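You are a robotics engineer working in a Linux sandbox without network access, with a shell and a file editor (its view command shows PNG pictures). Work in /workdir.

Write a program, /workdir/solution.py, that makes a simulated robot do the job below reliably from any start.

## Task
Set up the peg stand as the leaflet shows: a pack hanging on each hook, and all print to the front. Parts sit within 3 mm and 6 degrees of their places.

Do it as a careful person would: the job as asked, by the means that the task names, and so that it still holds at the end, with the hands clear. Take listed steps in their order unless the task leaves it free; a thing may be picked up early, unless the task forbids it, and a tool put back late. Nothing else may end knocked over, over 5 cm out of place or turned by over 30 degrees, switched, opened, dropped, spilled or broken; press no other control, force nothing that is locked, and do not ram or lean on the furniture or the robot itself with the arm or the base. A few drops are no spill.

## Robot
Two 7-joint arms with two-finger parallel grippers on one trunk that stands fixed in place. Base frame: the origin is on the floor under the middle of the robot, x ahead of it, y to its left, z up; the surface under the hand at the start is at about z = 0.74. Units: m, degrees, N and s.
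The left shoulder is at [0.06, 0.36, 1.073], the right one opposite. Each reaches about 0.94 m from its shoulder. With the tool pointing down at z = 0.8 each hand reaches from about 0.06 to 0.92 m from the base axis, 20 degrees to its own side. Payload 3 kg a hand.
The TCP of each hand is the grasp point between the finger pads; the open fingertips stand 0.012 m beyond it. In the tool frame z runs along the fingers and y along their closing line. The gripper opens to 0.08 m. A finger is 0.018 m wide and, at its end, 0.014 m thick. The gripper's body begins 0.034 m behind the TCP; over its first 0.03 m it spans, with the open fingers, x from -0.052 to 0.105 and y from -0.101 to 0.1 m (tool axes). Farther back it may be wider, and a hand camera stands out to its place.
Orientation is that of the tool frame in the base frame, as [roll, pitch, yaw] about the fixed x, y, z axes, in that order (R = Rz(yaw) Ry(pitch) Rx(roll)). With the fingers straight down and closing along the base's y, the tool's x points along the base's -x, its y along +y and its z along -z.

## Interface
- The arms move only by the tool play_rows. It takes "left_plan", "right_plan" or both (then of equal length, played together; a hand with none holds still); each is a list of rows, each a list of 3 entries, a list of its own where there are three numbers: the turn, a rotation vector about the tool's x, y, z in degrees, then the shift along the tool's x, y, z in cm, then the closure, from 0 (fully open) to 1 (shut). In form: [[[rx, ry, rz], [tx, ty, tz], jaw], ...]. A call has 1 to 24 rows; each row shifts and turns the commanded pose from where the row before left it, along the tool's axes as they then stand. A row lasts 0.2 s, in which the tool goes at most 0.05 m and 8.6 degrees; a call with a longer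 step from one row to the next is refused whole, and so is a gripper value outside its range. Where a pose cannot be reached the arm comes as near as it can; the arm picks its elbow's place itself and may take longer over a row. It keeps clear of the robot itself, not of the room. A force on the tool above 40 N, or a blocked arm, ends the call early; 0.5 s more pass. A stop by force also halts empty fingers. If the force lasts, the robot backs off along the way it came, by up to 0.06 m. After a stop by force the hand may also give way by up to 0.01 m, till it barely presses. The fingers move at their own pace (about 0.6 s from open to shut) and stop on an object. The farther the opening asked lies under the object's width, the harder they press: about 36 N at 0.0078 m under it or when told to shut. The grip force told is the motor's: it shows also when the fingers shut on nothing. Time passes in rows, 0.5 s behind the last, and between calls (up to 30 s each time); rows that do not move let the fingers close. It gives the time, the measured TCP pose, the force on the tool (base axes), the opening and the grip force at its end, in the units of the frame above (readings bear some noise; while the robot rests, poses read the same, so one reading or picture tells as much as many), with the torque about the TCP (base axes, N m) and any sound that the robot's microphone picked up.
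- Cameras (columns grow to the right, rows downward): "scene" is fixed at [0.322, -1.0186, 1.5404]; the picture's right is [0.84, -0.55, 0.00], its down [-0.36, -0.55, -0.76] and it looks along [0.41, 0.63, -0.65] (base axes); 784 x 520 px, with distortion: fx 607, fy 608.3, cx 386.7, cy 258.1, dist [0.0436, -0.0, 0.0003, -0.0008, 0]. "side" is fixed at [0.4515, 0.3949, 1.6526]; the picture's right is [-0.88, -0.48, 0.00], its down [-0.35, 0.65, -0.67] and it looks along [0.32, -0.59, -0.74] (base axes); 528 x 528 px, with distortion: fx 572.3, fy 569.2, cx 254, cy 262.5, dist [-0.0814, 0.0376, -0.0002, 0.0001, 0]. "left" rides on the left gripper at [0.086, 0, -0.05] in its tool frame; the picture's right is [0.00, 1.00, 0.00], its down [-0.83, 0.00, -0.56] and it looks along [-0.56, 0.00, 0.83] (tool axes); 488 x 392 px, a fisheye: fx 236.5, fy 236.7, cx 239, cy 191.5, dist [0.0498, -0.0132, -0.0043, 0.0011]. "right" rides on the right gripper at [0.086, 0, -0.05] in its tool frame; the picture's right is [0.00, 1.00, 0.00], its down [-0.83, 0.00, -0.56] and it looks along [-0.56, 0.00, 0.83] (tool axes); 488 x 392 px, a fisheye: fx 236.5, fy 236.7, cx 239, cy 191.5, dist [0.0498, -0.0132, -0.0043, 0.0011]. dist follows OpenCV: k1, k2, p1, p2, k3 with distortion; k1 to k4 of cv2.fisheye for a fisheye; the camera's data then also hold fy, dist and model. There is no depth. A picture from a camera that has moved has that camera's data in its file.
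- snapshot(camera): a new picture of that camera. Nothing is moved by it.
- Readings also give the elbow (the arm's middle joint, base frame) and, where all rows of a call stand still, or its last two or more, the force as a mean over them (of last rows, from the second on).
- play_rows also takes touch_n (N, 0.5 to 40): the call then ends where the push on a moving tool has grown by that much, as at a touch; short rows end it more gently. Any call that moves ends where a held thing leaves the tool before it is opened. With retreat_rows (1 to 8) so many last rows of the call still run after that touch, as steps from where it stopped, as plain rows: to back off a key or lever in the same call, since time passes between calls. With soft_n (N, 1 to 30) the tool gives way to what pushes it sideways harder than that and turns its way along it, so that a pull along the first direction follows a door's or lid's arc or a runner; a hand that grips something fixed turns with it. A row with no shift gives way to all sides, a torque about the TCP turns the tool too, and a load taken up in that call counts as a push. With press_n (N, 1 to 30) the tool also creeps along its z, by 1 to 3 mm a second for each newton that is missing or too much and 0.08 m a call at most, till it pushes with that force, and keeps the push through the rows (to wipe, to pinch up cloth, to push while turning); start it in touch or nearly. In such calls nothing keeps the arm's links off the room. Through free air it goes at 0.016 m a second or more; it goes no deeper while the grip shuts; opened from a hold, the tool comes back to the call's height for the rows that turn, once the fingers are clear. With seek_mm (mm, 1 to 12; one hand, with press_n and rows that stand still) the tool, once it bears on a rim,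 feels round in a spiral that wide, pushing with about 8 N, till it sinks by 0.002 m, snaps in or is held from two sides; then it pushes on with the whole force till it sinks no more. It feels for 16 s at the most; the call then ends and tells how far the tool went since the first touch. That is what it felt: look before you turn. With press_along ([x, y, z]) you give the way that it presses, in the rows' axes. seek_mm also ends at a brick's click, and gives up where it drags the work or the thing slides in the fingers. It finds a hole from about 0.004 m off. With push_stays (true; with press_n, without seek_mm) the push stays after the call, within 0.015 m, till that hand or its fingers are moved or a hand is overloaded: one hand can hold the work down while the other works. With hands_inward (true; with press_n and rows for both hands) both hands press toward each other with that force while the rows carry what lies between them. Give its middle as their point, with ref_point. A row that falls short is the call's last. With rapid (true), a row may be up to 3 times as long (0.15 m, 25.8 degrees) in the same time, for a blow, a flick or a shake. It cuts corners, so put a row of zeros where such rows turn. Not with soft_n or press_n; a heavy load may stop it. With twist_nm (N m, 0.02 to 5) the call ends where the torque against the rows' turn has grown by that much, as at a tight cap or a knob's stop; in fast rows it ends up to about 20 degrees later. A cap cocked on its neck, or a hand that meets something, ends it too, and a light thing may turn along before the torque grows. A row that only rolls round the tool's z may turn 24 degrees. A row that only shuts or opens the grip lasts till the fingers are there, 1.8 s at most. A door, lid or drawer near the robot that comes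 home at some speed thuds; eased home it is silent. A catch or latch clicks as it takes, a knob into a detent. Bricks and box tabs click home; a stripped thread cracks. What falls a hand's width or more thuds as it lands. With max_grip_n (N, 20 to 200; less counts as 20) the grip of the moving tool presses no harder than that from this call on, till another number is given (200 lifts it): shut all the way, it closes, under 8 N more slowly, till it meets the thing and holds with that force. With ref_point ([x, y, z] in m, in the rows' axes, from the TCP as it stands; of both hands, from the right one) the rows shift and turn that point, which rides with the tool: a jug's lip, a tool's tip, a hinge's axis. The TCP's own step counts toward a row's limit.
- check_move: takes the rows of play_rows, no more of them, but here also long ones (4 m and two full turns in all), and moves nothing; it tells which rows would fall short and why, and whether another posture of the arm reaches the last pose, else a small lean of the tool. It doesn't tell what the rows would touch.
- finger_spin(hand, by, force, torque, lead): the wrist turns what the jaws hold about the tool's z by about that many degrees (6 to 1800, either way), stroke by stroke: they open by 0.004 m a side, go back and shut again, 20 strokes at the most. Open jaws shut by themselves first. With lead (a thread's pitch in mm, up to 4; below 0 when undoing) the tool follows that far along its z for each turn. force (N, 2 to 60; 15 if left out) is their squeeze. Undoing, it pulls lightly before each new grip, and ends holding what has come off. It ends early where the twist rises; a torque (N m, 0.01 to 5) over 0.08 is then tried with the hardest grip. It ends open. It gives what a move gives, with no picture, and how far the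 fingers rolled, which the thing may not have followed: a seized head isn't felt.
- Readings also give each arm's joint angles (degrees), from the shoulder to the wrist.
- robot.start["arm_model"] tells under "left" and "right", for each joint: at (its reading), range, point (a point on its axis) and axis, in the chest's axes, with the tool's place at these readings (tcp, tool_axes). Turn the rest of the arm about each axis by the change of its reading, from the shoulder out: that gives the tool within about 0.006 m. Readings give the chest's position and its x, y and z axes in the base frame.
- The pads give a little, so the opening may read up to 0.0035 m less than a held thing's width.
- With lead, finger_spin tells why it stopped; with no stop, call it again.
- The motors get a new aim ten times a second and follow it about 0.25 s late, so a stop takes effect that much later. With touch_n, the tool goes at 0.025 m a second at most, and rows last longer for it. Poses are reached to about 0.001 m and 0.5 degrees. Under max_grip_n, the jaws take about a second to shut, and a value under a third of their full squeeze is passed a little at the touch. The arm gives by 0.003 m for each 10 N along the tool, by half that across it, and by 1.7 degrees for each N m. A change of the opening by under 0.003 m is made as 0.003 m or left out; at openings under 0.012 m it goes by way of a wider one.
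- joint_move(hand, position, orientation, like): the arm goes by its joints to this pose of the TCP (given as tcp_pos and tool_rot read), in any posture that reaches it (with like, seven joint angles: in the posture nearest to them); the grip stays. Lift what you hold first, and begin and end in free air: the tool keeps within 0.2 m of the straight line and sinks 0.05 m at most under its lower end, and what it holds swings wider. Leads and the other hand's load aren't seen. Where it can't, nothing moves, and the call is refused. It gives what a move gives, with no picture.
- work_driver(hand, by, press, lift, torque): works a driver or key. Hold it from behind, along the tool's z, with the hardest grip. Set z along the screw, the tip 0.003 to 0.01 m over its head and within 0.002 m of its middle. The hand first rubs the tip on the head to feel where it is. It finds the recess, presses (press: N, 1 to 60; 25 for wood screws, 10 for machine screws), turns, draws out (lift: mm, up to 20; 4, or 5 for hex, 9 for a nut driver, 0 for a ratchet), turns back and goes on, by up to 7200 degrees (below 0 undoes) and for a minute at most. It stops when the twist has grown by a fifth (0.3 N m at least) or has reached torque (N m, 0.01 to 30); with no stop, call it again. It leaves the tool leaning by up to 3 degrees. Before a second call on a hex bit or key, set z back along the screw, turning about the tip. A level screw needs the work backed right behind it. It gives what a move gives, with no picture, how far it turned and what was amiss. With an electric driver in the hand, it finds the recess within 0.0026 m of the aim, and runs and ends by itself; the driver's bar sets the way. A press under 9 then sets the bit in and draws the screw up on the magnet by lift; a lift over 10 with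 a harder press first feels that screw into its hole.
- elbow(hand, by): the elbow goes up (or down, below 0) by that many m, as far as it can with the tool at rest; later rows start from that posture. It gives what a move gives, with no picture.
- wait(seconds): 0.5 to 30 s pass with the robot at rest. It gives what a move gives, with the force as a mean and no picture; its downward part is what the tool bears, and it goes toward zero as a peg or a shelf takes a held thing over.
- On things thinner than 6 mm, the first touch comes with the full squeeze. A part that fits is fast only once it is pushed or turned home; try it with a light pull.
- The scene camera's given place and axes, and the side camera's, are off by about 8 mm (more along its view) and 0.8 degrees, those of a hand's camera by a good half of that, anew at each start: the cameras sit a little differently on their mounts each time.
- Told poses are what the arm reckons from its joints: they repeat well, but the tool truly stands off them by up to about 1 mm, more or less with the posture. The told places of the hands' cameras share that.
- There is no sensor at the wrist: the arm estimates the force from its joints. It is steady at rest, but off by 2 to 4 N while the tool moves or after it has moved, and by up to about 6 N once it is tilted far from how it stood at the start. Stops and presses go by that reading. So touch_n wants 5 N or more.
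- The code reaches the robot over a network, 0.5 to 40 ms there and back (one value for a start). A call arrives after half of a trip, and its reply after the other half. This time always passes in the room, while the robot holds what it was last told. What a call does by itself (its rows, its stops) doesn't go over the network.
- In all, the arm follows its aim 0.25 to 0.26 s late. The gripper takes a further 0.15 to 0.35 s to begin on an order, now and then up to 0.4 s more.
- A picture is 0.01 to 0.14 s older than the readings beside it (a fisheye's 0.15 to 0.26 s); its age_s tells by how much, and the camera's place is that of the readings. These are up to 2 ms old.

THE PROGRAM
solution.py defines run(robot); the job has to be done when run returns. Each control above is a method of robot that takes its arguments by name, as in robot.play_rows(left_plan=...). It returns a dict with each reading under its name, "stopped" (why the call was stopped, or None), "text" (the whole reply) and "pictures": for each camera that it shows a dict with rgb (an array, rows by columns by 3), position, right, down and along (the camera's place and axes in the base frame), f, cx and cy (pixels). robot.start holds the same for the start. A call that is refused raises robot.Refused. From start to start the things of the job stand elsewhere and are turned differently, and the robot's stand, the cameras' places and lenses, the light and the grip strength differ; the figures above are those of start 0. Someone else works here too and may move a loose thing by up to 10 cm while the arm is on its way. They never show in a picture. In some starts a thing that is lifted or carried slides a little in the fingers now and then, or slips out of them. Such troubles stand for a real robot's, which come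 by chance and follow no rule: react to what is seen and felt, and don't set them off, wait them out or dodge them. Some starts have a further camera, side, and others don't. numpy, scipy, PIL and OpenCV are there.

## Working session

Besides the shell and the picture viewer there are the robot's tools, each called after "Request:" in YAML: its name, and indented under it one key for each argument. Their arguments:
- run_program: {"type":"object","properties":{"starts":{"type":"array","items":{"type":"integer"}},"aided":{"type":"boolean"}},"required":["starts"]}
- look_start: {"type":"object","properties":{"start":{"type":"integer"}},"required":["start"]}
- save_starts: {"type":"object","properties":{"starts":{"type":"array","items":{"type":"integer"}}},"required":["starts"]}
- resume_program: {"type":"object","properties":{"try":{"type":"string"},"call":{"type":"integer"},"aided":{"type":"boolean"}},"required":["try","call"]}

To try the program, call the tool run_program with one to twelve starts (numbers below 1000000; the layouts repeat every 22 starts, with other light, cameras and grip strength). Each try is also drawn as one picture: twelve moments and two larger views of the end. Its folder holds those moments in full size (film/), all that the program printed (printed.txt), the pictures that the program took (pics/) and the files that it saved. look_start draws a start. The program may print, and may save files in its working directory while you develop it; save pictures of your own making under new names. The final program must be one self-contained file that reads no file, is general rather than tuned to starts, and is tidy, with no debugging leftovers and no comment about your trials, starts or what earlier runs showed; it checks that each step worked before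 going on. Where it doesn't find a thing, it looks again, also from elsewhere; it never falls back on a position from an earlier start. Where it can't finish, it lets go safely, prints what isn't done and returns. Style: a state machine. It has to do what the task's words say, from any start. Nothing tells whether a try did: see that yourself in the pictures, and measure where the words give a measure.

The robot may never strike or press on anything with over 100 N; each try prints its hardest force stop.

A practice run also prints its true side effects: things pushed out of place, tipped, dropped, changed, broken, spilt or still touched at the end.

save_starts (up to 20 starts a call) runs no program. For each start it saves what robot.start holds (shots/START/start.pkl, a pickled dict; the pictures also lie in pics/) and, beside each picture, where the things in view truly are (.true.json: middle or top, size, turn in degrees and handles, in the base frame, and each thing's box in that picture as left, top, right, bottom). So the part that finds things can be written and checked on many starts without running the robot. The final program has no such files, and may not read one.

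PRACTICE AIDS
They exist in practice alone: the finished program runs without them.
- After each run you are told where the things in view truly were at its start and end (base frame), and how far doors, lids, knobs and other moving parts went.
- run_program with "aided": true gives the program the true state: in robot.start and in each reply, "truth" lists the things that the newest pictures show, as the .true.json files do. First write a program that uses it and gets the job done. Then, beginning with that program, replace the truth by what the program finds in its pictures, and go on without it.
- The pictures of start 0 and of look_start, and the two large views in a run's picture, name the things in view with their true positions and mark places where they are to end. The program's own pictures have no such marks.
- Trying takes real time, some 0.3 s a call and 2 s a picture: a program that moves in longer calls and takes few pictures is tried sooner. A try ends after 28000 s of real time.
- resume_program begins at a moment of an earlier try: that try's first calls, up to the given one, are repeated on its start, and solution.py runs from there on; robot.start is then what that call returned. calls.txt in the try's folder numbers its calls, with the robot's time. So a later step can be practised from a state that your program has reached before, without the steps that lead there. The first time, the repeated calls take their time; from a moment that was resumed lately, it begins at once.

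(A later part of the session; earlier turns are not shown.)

```bash
cd /workdir && cat src/e_scene.py
```

```text
# ---------------------------------------------------------------- the room as it is known

STILL = spread_of(8, 0.6, 0.3, 6)
FREE = spread_of(4, 4, 5, 5)
SURE = spread_of(2, 0.6, 0.15, 0.7)
FIRM = spread_of(0.35, 0.35, 0.3, 0.3)
ASTRAY = spread_of(45, 0, 0, 10)
CONVINCING, PLAIN = 0.6, 1.2
OVER_FRAME = box((-110, 30), 150, (BASE_TOP, 280))
UNDER_BAR = box((-90, 40), 128, (0, 110))

Fit = namedtuple("Fit", "merit pose edges_met", defaults=[0])


class Scene:
    """All things, where they are, and where they are to go."""

    def __init__(self):
        self.table = None
        self.frame, self.leaflet = Thing("frame", FRAME), Thing("leaflet", LEAFLET)
        self.header, self.holder, self.rack = Thing("header", HEADER), Thing("holder", HOLDER), Thing("rack", RACK)
        self.hooks = [Thing("hook", HOOK) for _ in range(3)]
        self.packs = [Thing(f"{colour} pack", PACKS[colour]) for colour in ("red", "blue", "yellow")]
        self.things = [self.frame, self.leaflet, self.holder, self.rack, self.header] + self.packs + self.hooks
        self.parts = self.hooks + self.packs + [self.header]

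    def known(self, *but):
        return [thing for thing in self.things if thing.pose is not None and thing not in but]

    def obstacles(self, *but):
        """The table, whatever may stand beside it, and the known things."""
        corners = self.table.layers(np.zeros(1))[0][[0, -1], [0, -1]] / MM
        (near, right, top), (far, left, _) = corners
        room = [box((near, far), (right, left), (0, top)), box((0, far), (left + 120, left + 500), (0, 2000))]
        return Boxes.join(room + [thing.solid for thing in self.known(*but)])

    def hook_place(self, slot):
        """Slots count from the left."""
        return self.frame.pose @ shift(0, (1 - slot) * HOOK_PITCH, BAR_TOP)

    def pack_place(self, slot):
        """A pack hangs square to its prong, which sags a little."""
        hook = self.hook_in(slot)
        side = (inverse(self.frame.pose) @ hook.pose)[1, 3] / MM if hook else (1 - slot) * HOOK_PITCH
        middle = shift(-PACK_AHEAD, side, BAR_TOP - PRONG_DROP - 0.6 - HANG_HEIGHT + PACK_HEIGHT / 2)
        return self.frame.pose @ middle @ about(Y, -PRONG_SAG) @ shift(0, 0, -PACK_HEIGHT / 2)

    def header_place(self):
        return self.frame.pose @ shift(0, 0, SLOT_FLOOR)

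    def rack_places(self, pitches):
        seats = [self.rack.pose @ shift(0, k * RACK_PITCH, RACK_TOP) for k in pitches]
        return [seat @ about(Z, yaw) for seat in seats for yaw in (0, 180)]

    def hook_in(self, slot):
        return next((hook for hook in self.hooks if is_near(hook, self.hook_place(slot), 3, 6) and not hook.carrier), None)

    def is_over_frame(self, thing):
        return thing in self.parts and OVER_FRAME.at(self.frame.pose).contain(thing.middle[None])[0]

    def hanging_slot(self, thing):
        """The slot on whose prong a pack is threaded, if any."""
        if thing in self.packs:
            for slot in range(3):
                x, y, z = (inverse(self.hook_place(slot)) @ thing.pose @ shift(0, 0, HOLE_MIDDLE))[:3, 3] / MM
                if -PRONG_REACH - 2 < x < 0 and abs(y) < 10 and abs(z + PRONG_DROP) < 12:
                    return slot
        return None

    def measure(self, priors, views, reach=4, calibrate=False):
        """Fit things to pictures. The frame may have been moved, and what it bears goes along with it."""
        frame, before = self.frame, self.frame.pose
        borne = [thing for thing in self.known(*priors) if self.is_over_frame(thing) and not thing.carrier]
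        if frame in priors:
            frame.pose = self.settled(frame)
        met = fit_edges(priors, views, self.known(), reach, calibrate)
        if met.get(frame, 1) < 0.4:
            self.follow(frame, views, ASTRAY)
        for thing in borne:
            thing.pose = frame.pose @ inverse(before) @ thing.pose
        return met

    def settled(self, thing):
        """The thing's pose put right on what it rests on; None if it is far from any rest."""
        rests = [moved(rest, Z * TABLE_Z) for rest in thing.shape.rests]
        if thing in self.parts:
            if self.is_over_frame(thing):
                rests = [moved(rest, Z * BASE_TOP * MM) for rest in rests]
            if thing not in self.packs:
                rests.append(pose(place=Z * (TABLE_Z + (HOLDER_FLOOR if thing is self.header else RACK_TOP) * MM)))
        rests = np.array(rests)
        tilts = swing(rests[:, 2, :3] @ thing.pose[:3, :3].T, Z)
        level = nudged(thing.pose, np.hstack([0 * tilts, tilts]), thing.middle)
        drops = rests[:, 2, 3] - level[:, 2, 3]
        misfit = np.hypot(length(tilts) / (15 * DEG), drops / (9 * MM)) + 9 * (rests[:, 2, :3] @ thing.pose[2, :3] < 0)
        best = misfit.argmin()
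        return moved(level[best], Z * drops[best]) if misfit[best] < 1 or thing not in self.parts else None

    def _polish(self, thing, evidence, start, reach, may_flip=True):
        """The edge fit from a start, with its merit; one that rests properly is preferred to a free one."""
        thing.pose = start
        if thing.carrier:
            trials = [(thing.carrier.clamped(start), thing.carrier.slack, 0.3)]
        else:
            trials = [(self.settled(thing), STILL, 0.15)] + [(start, FREE, 0)] * (thing in self.parts)
        results = []
        for thing.pose, freedom, bonus in trials:
            if thing.pose is not None:
                met = fit_edges({thing: freedom}, evidence.views, self.known(), reach)[thing]
                found = evidence.facing(thing.pose) if may_flip else thing.pose
                results.append(Fit(met + evidence.support(found) + bonus, found, met))
        return max(results, key=lambda fit: fit.merit)

    def follow(self, thing, views, spread):
        """Measure a thing that is about where it was; tell whether it is really there."""
        evidence, before = Evidence(thing.shape, views, self.known(thing), self.table), thing.pose
        options = 4 if thing in self.parts else 8, not (thing.carrier or self.is_over_frame(thing))
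        best = self._polish(thing, evidence, before, *options)
        if thing is self.header:
            spread = block_diag(np.eye(3) - np.outer(before[:3, 1], before[:3, 1]), np.eye(3)) @ spread
        if best.edges_met < 0.8:
            far = self._polish(thing, evidence, evidence.climb(before[None], spread, tries=60)[0], *options)
            if far.merit > 1.12 * best.merit + 0.02 and (not thing.carrier or thing.carrier.may_hold(far.pose)):
                best = far
        offset = evidence.header_offset(best.pose) if thing is self.header else 0
        if abs(offset) > 3:
            best = self._polish(thing, evidence, best.pose @ shift(0, offset, 0), *options)
        is_there = best.merit > CONVINCING or best.edges_met > 0.7
        thing.pose = best.pose if is_there else before
        return is_there

    def track(self, thing, views, base=None):
        """Measure how a thing sits in the hand, and tell whether it is there. A slide has to show plainly to count."""
        evidence, slack = Evidence(thing.shape, views, self.known(thing), self.table), thing.carrier.slack
        before = thing.pose

        def firm_merit(reach):
            return fit_edges({thing: FIRM}, views, self.known(), reach)[thing] + evidence.support(thing.pose)

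        merit = firm_merit(4)
        unslid, thing.pose = thing.pose, before
        if not (self.follow(thing, views, slack) or self.follow(thing, views, 4 * slack)):
            return False
        if not is_near(thing, before, 4, 4):
            self.follow(thing, views, 2 * slack)
        has_risen = thing.pose[2, 3] > unslid[2, 3] + MM
        if firm_merit(2) < merit + 0.06 + 0.09 * has_risen:
            thing.pose = unslid
        if base:
            self.measure({thing: FIRM, base: SURE}, views, 2)
        return True

    def drop_missing(self, views):
        """Forget the places of loose things that are no longer there; tell whether there were any."""
        missing = [thing for thing in self.known(self.frame, self.holder, self.rack) if not thing.carrier
                   and self.is_missing(thing, views) and not self.follow(thing, views, STILL)]
        for thing in missing:
            thing.lose()
        return bool(missing)

    def update(self, views):
        """Search the pictures for all things that are not known, or no longer where they were."""
        self.drop_missing(views)
        for thing in self.things:
            if thing is self.holder and thing.pose is None:
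                self.find_full_holder(views)
            if thing.pose is None:
                self.find(thing, views)

    def find_full_holder(self, views):
        """The header and its holder hide much of each other, so they are first looked for as one."""
        both = Thing("full holder", FULL_HOLDER)
        if self.header.pose is None and self.find(both, views):
            self.holder.pose, self.header.pose = both.pose, both.pose @ shift(0, 0, HOLDER_FLOOR)

    def is_in_sight(self, thing, views):
        """Whether some picture shows a good part of the thing."""
        seen, whole = (np.array([Evidence(thing.shape, [view], others).weigh(thing.pose[None])[1][0] for view in views])
                       for others in (self.known(thing), []))
        return (seen > np.maximum(0.3 * whole, 300)).any()

    def is_missing(self, thing, views):
        """Whether the thing's place is well in sight and plainly doesn't show it."""
        (score,), (seen,) = Evidence(thing.shape, views, self.known(thing)).weigh(thing.pose[None])
        return seen > 250 and score < -0.5 * seen

    def likely_poses(self, thing):
        """Seats in which the thing may be, apart from standing or lying somewhere."""
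        seats = [] if thing.last_pose is None else [thing.last_pose]
        if thing in self.hooks and self.rack.pose is not None:
            seats += self.rack_places(np.linspace(-1.3, 1.3, 27))
        if thing is self.header and self.holder.pose is not None:
            seats.append(self.holder.pose @ shift(0, 0, HOLDER_FLOOR))
        if self.frame.pose is not None:
            if thing in self.hooks:
                seats += [self.frame.pose @ shift(0, y, BAR_TOP + z) for y in np.arange(-119, 120, 8.5) for z in (0, 8, 17)]
            if thing in self.packs:
                seats += [self.pack_place(slot) @ shift(x, 0, 0) for slot in range(3) for x in (-15, 0, 15)]
            if thing is self.header:
                seats.append(self.header_place())
        return np.array(seats).reshape(-1, 4, 4)

    def find(self, thing, views):
        """Search the pictures for a thing in any pose; tell whether it was found."""
        shape, others = thing.shape, self.known(thing)
        evidence = Evidence(shape, views, others, self.table, doubt=0.05)
        tumbles = len(shape.rests) > 1
        bands = [([0.008, 0.025, 0.045], 4), ([0.07, 0.11, 0.16], 1)] if tumbles else [([0.005, shape.middle[2]], 3)]
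        places = np.concatenate([evidence.peaks(self.table.layers(np.array(heights)), count) for heights, count in bands])
        floors = (TABLE_Z, TABLE_Z + BASE_TOP * MM) if tumbles else (TABLE_Z,)
        guesses = [resting_poses(shape, places, floors), self.likely_poses(thing)]
        reach = shape.radius / MM / 5
        best = self._refine(thing, evidence, np.concatenate(guesses),
                            spread_of(reach, 2, 4, 8) if tumbles else spread_of(reach, 0, 0, 8))
        if tumbles and best.merit < 1.2 and len(places):
            turns = pose(Rotation.random(1200, random_state=1).as_matrix())
            anyhow = np.concatenate([moved(turns, place - transform(turns, shape.middle[None])[:, 0]) for place in places])
            best = max(best, self._refine(thing, evidence, anyhow, spread_of(reach, reach, 10, 10)), key=lambda fit: fit.merit)
        thing.pose = best.pose if best.merit > CONVINCING else None
        thing.is_dim = thing in self.parts and best.merit < PLAIN
        return thing.pose is not None

    def _refine(self, thing, evidence, guesses, spread):
        """The best fit that comes of some guesses and neither floats nor lies inside something else."""
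        others, results = self.obstacles(thing), [Fit(0, None)]

        def gaps(poses):
            return abs(thing.shape.solid.at(poses).clearance(others))

        if thing in self.parts and len(guesses):
            guesses = guesses[gaps(guesses) < 12 * MM]
        if len(guesses):
            count = 32 if thing in self.hooks else 10
            climbed = evidence.climb(evidence.best(guesses, count), spread, stride=2)
            scores = evidence.weigh(climbed)[0]
            for candidate, score in zip(climbed[:count * 2 // 5], scores):
                if score > max(0.5 * scores.max(), 70):
                    fit = self._polish(thing, evidence, candidate, 3 if thing in self.parts else 8)
                    if thing not in self.parts or gaps(fit.pose)[0] < 4.5 * MM:
                        results.append(Fit(fit.merit * (score / scores.max() * min(score / 900, 1)) ** 0.3, fit.pose))
        return max(results, key=lambda fit: fit.merit)


def is_near(thing, place, millimetres, degrees):
    return (thing.pose is not None and angle_between(thing.pose, place) < degrees
            and length(thing.middle - transform(place, thing.shape.middle[None])[0]) < millimetres * MM)
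```

```bash
cd /workdir && cat src/g_skills.py
```

```text
# ---------------------------------------------------------------- skills

PARKED = {"left": tool((0.42, 0.33, 1.10)), "right": tool((0.42, -0.5, 1.10))}
SURVEY_POSTS = {
    "right": [tool((0.55, -0.30, 1.07), 0, -5), tool((0.58, 0.07, 1.05), 15), tool((0.73, -0.13, 1.11), -70),
              tool((0.56, -0.63, 1.05), -5, -5), tool((0.74, -0.67, 1.09), 75)],
    "left": [tool((0.58, 0.08, 1.05), -15), tool((0.72, 0.21, 1.07), -75, 5), tool((0.68, -0.07, 1.07), 20)]}
GENTLE_GRIP, FULL_GRIP = 20, 200
BEFORE_FRAME = 140
HEADER_SIDESTEPS = [(0, 0), (0.4, 0), (-0.4, 0), (0, 0.6), (0, -0.6), (0.8, 0.3), (-0.8, -0.3), (0.4, -0.9), (-0.4, 0.9),
                    (1.3, 0), (-1.3, 0), (0, 0)]


class Skills:
    """The steps that the job is made of. Each checks itself and raises Trouble where it fails."""

    def __init__(self, robot):
        self.left, self.right = self.arms = Arm(robot, "left"), Arm(robot, "right")
        self.left.other, self.right.other = self.right, self.left
        self.scene = Scene()
        self.planner = Planner(self.scene, self.arms)
        self.watcher = None

    # ---- getting about

    def try_travel(self, arm, goal):
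        path = [goal] if self.scene.frame.pose is None else self.planner.path(arm, goal)
        if not path:
            return False
        self.watcher = None
        try:
            arm.move(path, step=0.035, corners=False)
        except FellShort:
            return False
        return True

    def travel(self, arm, goal):
        if not self.try_travel(arm, goal):
            raise Trouble(f"the {arm.side} arm can't get to where it is needed")

    def park(self, arm):
        if not arm.held and length(arm.pose[:3, 3] - PARKED[arm.side][:3, 3]) > 0.02:
            self.travel(arm, PARKED[arm.side])
            arm.straighten()

    def withdraw(self, arm):
        """Bring the hand, with what it holds, out from among things."""
        near = Boxes.join([thing.solid for thing in self.scene.known(arm.held)] + [arm.other.solid])
        if self.planner.moving_parts(arm).at(arm.pose).clearance(near)[0] < 0.016:
            arm.feel(arm.carrying(np.array(self.planner.way_out(arm.held)[1:])) if arm.held
                     else [backed(arm.pose, STAND_OFF)], step=0.005, touch=15)

    # ---- looking

    def survey(self, offset):
        """Look over the whole table, calibrate the cameras on the frame, and find all things."""
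        scene, views = self.scene, {}
        for arm in (self.right, self.left):
            self.park(arm.other)
            views[arm] = [arm.look() for post in SURVEY_POSTS[arm.side] if self.try_travel(arm, moved(post, offset))]
        every = views[self.right] + views[self.left]
        if scene.frame.pose is None:
            scene.table = Table(every)
            if not scene.find(scene.frame, views[self.right]):
                return
            scene.measure({scene.frame: spread_of(10, 0.6, 0.2, 5)}, views[self.right], 8, calibrate=True)
            scene.measure({scene.frame: spread_of(0.3, 0.3, 0.05, 0.1)}, views[self.left], 8, calibrate=True)
        self.make_out(every)

    def make_out(self, views):
        """Search the pictures for what is missing. What shows only dimly is looked at from close by, and sought anew."""
        self.scene.update(views)
        for thing in self.scene.parts:
            visited = []
            while thing.pose is not None and thing.is_dim and all(length(thing.middle - spot) > 0.03 for spot in visited):
                visited.append(thing.middle)
                outline, thing.pose = thing.outline, None
                closer = self.look_around(outline, 0.14 + thing.shape.radius, 2) if len(visited) < 4 else []
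                if closer:
                    views = views + closer
                    self.scene.find(thing, views)
            thing.is_dim = False

    def face(self, arm, points, distance, preference):
        """Go to the best place for seeing some points; tell whether one was reached."""
        return any(self.try_travel(arm, hand) for hand in self.planner.viewpoints(arm, points, distance, preference))

    def look_around(self, points, distance, count):
        """Pictures of some points from different sides, by the nearer of the free hands."""
        middle = points.mean(0)
        arm = min(self.arms, key=lambda arm: length(middle - arm.kinematics.shoulder) + bool(arm.held))
        self.park(arm.other)
        views = []

        def preference(ways):
            taken = [unit(view.frame[:3, 3] - middle) for view in views]
            return 3 * abs(ways[:, 2] - 0.75) + sum(2.5 * ramp(ways @ way, 0.5, 1) for way in taken)

        for _ in range(count):
            if self.face(arm, points, distance, preference):
                views.append(arm.look())
        return views

    def watch(self, arm, *later_poses):
        """A hand sees what it holds edge-on, so the other hand is brought to look from the side."""
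        thing, closing = arm.held, arm.pose[:3, 1]
        points = transform(np.array([thing.pose, *later_poses]), thing.shape.points[::12]).reshape(-1, 3)
        if not arm.other.held and self.face(arm.other, points, 0.14 + thing.shape.radius, lambda ways: (
                4 * ramp(abs(ways @ closing), 0.85, 0.2) + 4 * ramp(ways[:, 2], 0.5, 0.2))):
            self.watcher = arm.other

    def looks(self, arm):
        return [arm.look()] + ([self.watcher.look()] if self.watcher is arm.other else [])

    def inspect(self, arm, base=None):
        """Measure how the held thing sits in the hand, and with it the thing that it is to go on."""
        scene, thing, views = self.scene, arm.held, self.looks(arm)
        if base:
            expected = base.pose
            scene.measure({base: SURE}, views)
            if not is_near(base, expected, 8, 4):
                raise Trouble(f"the {base.name} has moved")
        if scene.is_in_sight(thing, views):
            if not scene.track(thing, views, base):
                raise Trouble(f"the {thing.name} can't be made out in the hand")
            arm.hold(thing)
        return views

    def align(self, arm, base, relative):
        """Bring the held thing to a pose that is given in the axes of another thing."""
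        for _ in range(3):
            self.inspect(arm, base)
            goal = base.pose @ relative
            close = is_near(arm.held, goal, 3, 3)
            if not is_near(arm.held, goal, 15, 12):
                break
            arm.move([arm.carrying(goal)], step=0.005)
            if close:
                return
        raise Trouble(f"the {arm.held.name} keeps moving in the hand")

    # ---- taking

    def grasp(self, thing, step, views=()):
        """Come round a thing, looking again on the way, and shut the fingers on it."""
        arm, grasp, planned = step.arm, step.grasp, thing.pose
        views = list(views)

        def hand():
            return leant(thing.pose @ grasp.pose, step.site.lean)

        def look_again():
            views.insert(0, arm.look())
            if not self.scene.follow(thing, views, thing.carrier.slack if thing.carrier else STILL):
                if not thing.carrier:
                    thing.lose()
                raise Trouble(f"the {thing.name} is not where it was")
            if thing.carrier:
                thing.carrier.hold(thing)
            if not is_near(thing, planned, 10, 10):
                raise Trouble(f"the {thing.name} has moved")
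            if len(views) == 1 and self.scene.drop_missing(views):
                raise Trouble("something has been moved")

        arm.grasp = grasp
        arm.jaws(grasp.opening)
        self.travel(arm, backed(hand(), STAND_OFF))
        for here, there in ((STAND_OFF, 0.025), (0.025, 0)):
            look_again()
            arm.move([backed(hand(), here)])
            if arm.feel([backed(hand(), there)], step=0.005) and length(arm.pose[:3, 3] - hand()[:3, 3]) > 3 * MM:
                raise Trouble(f"the fingers met something on the way to the {thing.name}")
        look_again()
        arm.push([hand()])
        askew = angle_between(step.site.lean, np.eye(3)) > 1
        delicate = thing in self.scene.packs or grasp.width > 0.06 or askew or grasp.rough
        arm.jaws(0, max_grip_n=GENTLE_GRIP if delicate else FULL_GRIP)
        if arm.width < grasp.least_width or abs(arm.width - grasp.width) > 4.5 * MM and not grasp.rough:
            arm.jaws(grasp.opening)
            raise Trouble(f"the fingers didn't get hold of the {thing.name}")
        arm.hold(thing)

    def pick(self, thing, step):
        arm = step.arm
        self.park(arm.other)
        self.grasp(thing, step)
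        start = arm.aim
        way = [moved(start, place[:3, 3] - thing.pose[:3, 3]) for place in self.planner.way_out(thing)[1:]]
        if arm.feel(way, step=0.004, touch=14):
            arm.feel([start])
            arm.let_go()
            raise Trouble(f"the {thing.name} is stuck")
        thing.pose = arm.clamped(thing.pose)
        if thing is self.scene.header and arm.grasp.width < 0.06:
            arm.hold(thing)
            arm.jaws(0, max_grip_n=FULL_GRIP)
        arm.hold(thing)

    def hand_over(self, thing, step):
        giver, taker = thing.carrier, step.arm
        self.park(taker)
        self.travel(giver, giver.carrying(step.site.way[0]))
        self.watch(giver)
        views = self.inspect(giver)
        if not is_near(thing, step.site.way[0], 10, 6):
            raise Trouble(f"the {thing.name} has slid in the fingers")
        self.grasp(thing, step, views)
        self.release(giver)

    # ---- putting

    def release(self, arm):
        arm.let_go()
        arm.feel([backed(arm.aim, STAND_OFF)], step=0.005, touch=15)

    def put(self, thing, site):
        """Bring the held thing to a site, let go there and draw back. The frame is neared from its front."""
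        arm, scene = thing.carrier, self.scene
        base = scene.rack if site.kind == "rack" else scene.frame
        way, grip = inverse(base.pose) @ np.array(site.way), arm.grip
        self.park(arm.other)
        if site.kind in ("bar", "posts"):
            self.try_travel(arm, arm.carrying(base.pose @ shift(-BEFORE_FRAME, 0, 0) @ way[-1]))
        self.travel(arm, arm.carrying(site.way[-1]))
        self.watch(arm, site.way[0])
        if scene.drop_missing(self.inspect(arm)):
            raise Trouble("something has been moved")
        if length(arm.grip[:3, 3] - grip[:3, 3]) > 2 * MM or angle_between(arm.grip, grip) > 3:
            if np.isinf(self.planner.costs_as_held(arm, [site])[0]):
                raise Trouble(f"the {thing.name} has slid in the fingers")
        if site.kind == "table":
            self.set_down(arm, site.way)
        elif site.kind == "prong":
            self.hang_pack(arm, way)
        elif site.kind == "posts":
            self.insert_header(arm, way)
        else:
            self.seat_hook(arm, base, way)
        self.release(arm)
        return arm

    def set_down(self, arm, way):
        arm.move([arm.carrying(way[-1]), arm.carrying(moved(way[0], 12 * MM * Z))])
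        arm.feel([arm.carrying(moved(way[0], -1.5 * MM * Z))], step=0.002, touch=6)
        if arm.held.pose[2, 3] - way[0][2, 3] > 5 * MM:
            raise Trouble(f"the {arm.held.name} came down on something")

    def seat_hook(self, arm, base, way):
        """Put the longer front plate over the edge first, draw it up to the edge, then go down between the studs."""
        hook, seat, offset = arm.held, way[0], np.zeros(3)
        sidesteps = iter([1.3, -2.6, 3.7, -4.8])

        def hands(*corners):
            return [arm.carrying(base.pose @ seat @ shift(*offset + [x, 0, height])) for x, height in corners]

        def height_now():
            return (inverse(base.pose @ seat) @ hook.pose)[2, 3] / MM

        self.align(arm, base, way[-1] @ shift(-2, 0, 0))
        if arm.feel(hands((-2, 25)), step=0.002, touch=7):
            raise Trouble("the hook came down on the edge")
        self.align(arm, base, seat @ shift(-1, 0, 24))
        for attempt in range(6):
            start = min(height_now() + 3, 24)
            arm.push(hands((0, start)) if start < 16 else hands((0.7, 24)), step=0.003)
            arm.feel(hands((0, -2)) if start < 16 else hands((0.7, 15), (0, 13), (0, -2)), step=0.0015, touch=10)
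            self.inspect(arm)
            if height_now() < (3.5 if self.watcher else 5 + attempt) or attempt == 5:
                break
            arm.push([moved(arm.pose, 3 * MM * Z)], step=0.003)
            offset += [0.7, 0, 0] if height_now() > 17 else [0, next(sidesteps, 0), 0]
        if height_now() > 14:
            raise Trouble("the hook doesn't go down on its seat")

    def hang_pack(self, arm, way):
        frame = self.scene.frame
        self.align(arm, frame, way[-1])
        if arm.feel(arm.carrying(frame.pose @ way[-2:0:-1]), step=0.005):
            raise Trouble(f"the {arm.held.name} caught on the hook")
        self.align(arm, frame, way[1])
        arm.feel([arm.carrying(frame.pose @ way[0])], step=0.002)

    def insert_header(self, arm, way):
        """Come down on the posts. Where an end stays on its rim, ease off and try a little to the side."""
        frame, header, seat = self.scene.frame, arm.held, way[0]
        self.align(arm, frame, way[2])
        arm.feel([arm.carrying(frame.pose @ way[1])], step=0.003)
        self.align(arm, frame, way[1])
        for back, left in HEADER_SIDESTEPS:
            now = inverse(frame.pose @ seat) @ header.pose
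            height, slope = now[2, 3] / MM, now[2, 1]
            higher_end = height + HEADER_HALF * abs(slope)
            if higher_end < 2.5:
                return
            if abs(now[1, 3]) > 5 * MM:
                break
            if abs(slope) > 0.8 * DEG:
                left = -0.4 * np.sign(slope)
            aim = frame.pose @ seat @ shift(back * (higher_end > 11), left, 0)
            arm.push([arm.carrying(aim @ shift(0, 0, min(height + 2, 20)) @ about(X, slope / DEG))], step=0.003)
            arm.feel([arm.carrying(aim @ shift(0, 0, -1.5))], step=0.0015, touch=6)
            self.inspect(arm, frame)
        raise Trouble("the header doesn't go into its slots")

    def lay_aside(self, arm):
        """Put the held thing on a free spot of the table, as it is held, and let go."""
        self.withdraw(arm)
        for site in self.planner.lay_downs(arm):
            if self.try_travel(arm, arm.carrying(site.way[-1])):
                break
        lowest = self.planner.moving_parts(arm).at(arm.pose).lowest()
        arm.feel([moved(arm.pose, (TABLE_Z - lowest) * Z)], step=0.003, touch=6)
        self.release(arm)

    def check(self, thing, arm):
        """See where a thing is that the hand has just let go of."""
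        scene, views = self.scene, self.looks(arm)
        if not scene.follow(thing, views, FREE):
            thing.lose()
            raise Trouble(f"the {thing.name} didn't stay where it was put")
        if scene.is_over_frame(thing):
            scene.measure({thing: FREE, scene.frame: SURE}, views)

    def examine(self, things, distance, count):
        """Measure things again from several sides."""
        scene = self.scene
        views = self.look_around(np.concatenate([thing.outline for thing in things]), distance, count)
        if views:
            scene.measure({scene.frame: 3 * SURE}, views, 6)
            for thing in things:
                scene.follow(thing, views, FREE)
            self.make_out(views)
            scene.measure({thing: FREE / 3 for thing in things if thing.pose is not None} | {scene.frame: SURE}, views, 3)
        return bool(views)

    def search(self, thing, radius):
        """Look for a lost thing round the place where it was last."""
        last = transform(thing.last_pose, thing.shape.middle[None])[0]
        ring = np.r_[last[:2], TABLE_Z + 0.03] + radius * np.array([X, -X, Y, -Y, 0 * Z])
        views = self.look_around(np.vstack([ring, last, last]), 0.15 + 1.2 * radius, 3)
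        if views:
            self.make_out(views)
```

```bash
cd /workdir && cat src/h_main.py
```

```text
# ---------------------------------------------------------------- the state machine

State = Enum("State", "SURVEY CHOOSE SEARCH PLAN PICK HAND_OVER PUT LAY_ASIDE CHECK REVIEW RECOVER GIVE_UP FINISH DONE")
Task = namedtuple("Task", "thing slot")

SURVEY_OFFSETS = np.array([[0, 0, 0], [-0.05, 0.06, 0.02], [0.02, -0.06, 0.03], [-0.09, 0, 0]])
SEARCH_RADII = (0.09, 0.18)
MOST_TROUBLES = 20
MOST_PLANS = 70


class Job:
    """Runs the skills in the leaflet's order. Each handler returns the next state."""

    def __init__(self, robot):
        self.robot = robot
        self.skills = Skills(robot)
        self.scene, self.planner = self.skills.scene, self.skills.planner
        self.task = self.step = self.putter = None
        self.counts = Counter()

    def run(self, state=State.SURVEY):
        while state is not State.DONE:
            try:
                state = getattr(self, state.name.lower())()
            except (Trouble, self.robot.Refused) as trouble:
                print(f"{state.name}: {trouble}")
                state = self.after_trouble(state)

    def after_trouble(self, state):
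        if state in (State.PICK, State.HAND_OVER, State.PUT):
            self.planner.shun(self.task.thing, self.step)
        if state is State.FINISH:
            return State.DONE
        if state is State.GIVE_UP:
            return State.FINISH
        return State.RECOVER if self.count("trouble") <= MOST_TROUBLES else State.GIVE_UP

    def count(self, what):
        """How often this has now happened in the present task."""
        self.counts[what, self.task] += 1
        return self.counts[what, self.task]

    def open_tasks(self):
        """What is not in its place: the hooks from the right, the packs from the left, the header."""
        scene, tasks = self.scene, []
        hung = [is_near(pack, scene.pack_place(slot), 3, 6) and not pack.carrier for slot, pack in enumerate(scene.packs)]
        spare = [hook for hook in scene.hooks if hook not in map(scene.hook_in, range(3))]
        for slot in (2, 1, 0):
            if not scene.hook_in(slot) and all(scene.hanging_slot(pack) != slot for pack in scene.known()):
                spare.sort(key=lambda hook: -1 if hook.carrier else np.inf if hook.pose is None
                           else length(hook.middle - scene.hook_place(slot)[:3, 3]))
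                tasks.append(Task(spare.pop(0), slot))
        tasks += [Task(pack, slot) for slot, pack in enumerate(scene.packs) if not hung[slot]]
        if scene.header.carrier or not is_near(scene.header, scene.header_place(), 3, 6):
            tasks.append(Task(scene.header, None))
        return tasks

    # ---- states

    def survey(self):
        done = self.count("survey") - 1
        if done == len(SURVEY_OFFSETS):
            return State.GIVE_UP
        self.skills.survey(SURVEY_OFFSETS[done])
        return State.SURVEY if self.scene.frame.pose is None else State.CHOOSE

    def choose(self):
        if self.scene.frame.pose is None:
            return State.SURVEY
        tasks = self.open_tasks()
        if not tasks:
            return State.REVIEW
        self.task = next((task for task in tasks if task.thing.carrier), tasks[0])
        return State.SEARCH if self.task.thing.pose is None or self.newly_lost() else State.PLAN

    def newly_lost(self):
        return [thing for thing in self.scene.things
                if thing.pose is None and thing.last_pose is not None and self.counts[thing] < len(SEARCH_RADII)]

    def search(self):
        for thing in self.newly_lost():
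            self.counts[thing] += 1
            self.skills.search(thing, SEARCH_RADII[self.counts[thing] - 1])
            if thing.pose is not None:
                self.counts[thing] = 0
            return State.CHOOSE
        return State.SURVEY

    def plan(self):
        if self.count("plan") > MOST_PLANS:
            return State.GIVE_UP
        thing = self.task.thing
        if thing.carrier and thing.carrier.grasp.rough:
            return State.LAY_ASIDE
        steps = self.planner.route(thing, self.planner.goals(*self.task))
        if not steps and thing.carrier:
            return State.LAY_ASIDE
        steps = steps or self.planner.shifting(thing)
        if not steps:
            if self.count("no way") > 2:
                return State.GIVE_UP
            raise Trouble(f"there is no way to put the {thing.name} in its place")
        self.step = steps[0]
        return {"origin": State.PICK, "hand-over": State.HAND_OVER}.get(self.step.site.kind, State.PUT)

    def pick(self):
        self.skills.pick(self.task.thing, self.step)
        return State.PLAN

    def hand_over(self):
        self.skills.hand_over(self.task.thing, self.step)
        return State.PLAN

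    def put(self):
        self.putter = self.skills.put(self.task.thing, self.step.site)
        return State.CHECK

    def lay_aside(self):
        thing = self.task.thing
        self.skills.lay_aside(thing.carrier)
        thing.lose()
        return State.CHOOSE

    def check(self):
        thing = self.task.thing
        self.skills.check(thing, self.putter)
        if self.step.grasp is None and thing in [task.thing for task in self.open_tasks()]:
            self.skills.examine([thing], 0.18, 2)
        return State.CHOOSE

    def review(self):
        if not self.skills.examine([part for part in self.scene.parts if part.pose is not None], 0.27, 2):
            raise Trouble("there is no place to look at the stand from")
        return State.CHOOSE if self.open_tasks() else State.FINISH

    def recover(self):
        for arm in self.skills.arms:
            if self.scene.frame.pose is not None:
                self.skills.withdraw(arm)
        thing = self.task and self.task.thing
        if thing and thing.carrier:
            if self.count("trouble in hand") % 3 == 0 or thing.carrier.grasp.rough:
                return State.LAY_ASIDE
            self.skills.watch(thing.carrier)
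            self.skills.inspect(thing.carrier)
        elif thing and thing.pose is not None:
            self.skills.examine([thing], 0.2, 2)
        return State.CHOOSE

    def give_up(self):
        for arm in self.skills.arms:
            if arm.held:
                self.skills.lay_aside(arm)
        return State.FINISH

    def finish(self):
        if self.scene.frame.pose is None:
            print("Not done: the frame was not found.")
        elif self.open_tasks():
            print("Not in place:", ", ".join(task.thing.name for task in self.open_tasks()))
        else:
            print("The stand is set up.")
        for arm in self.skills.arms:
            self.skills.park(arm)
        return State.DONE


def run(robot):
    Job(robot).run()
```

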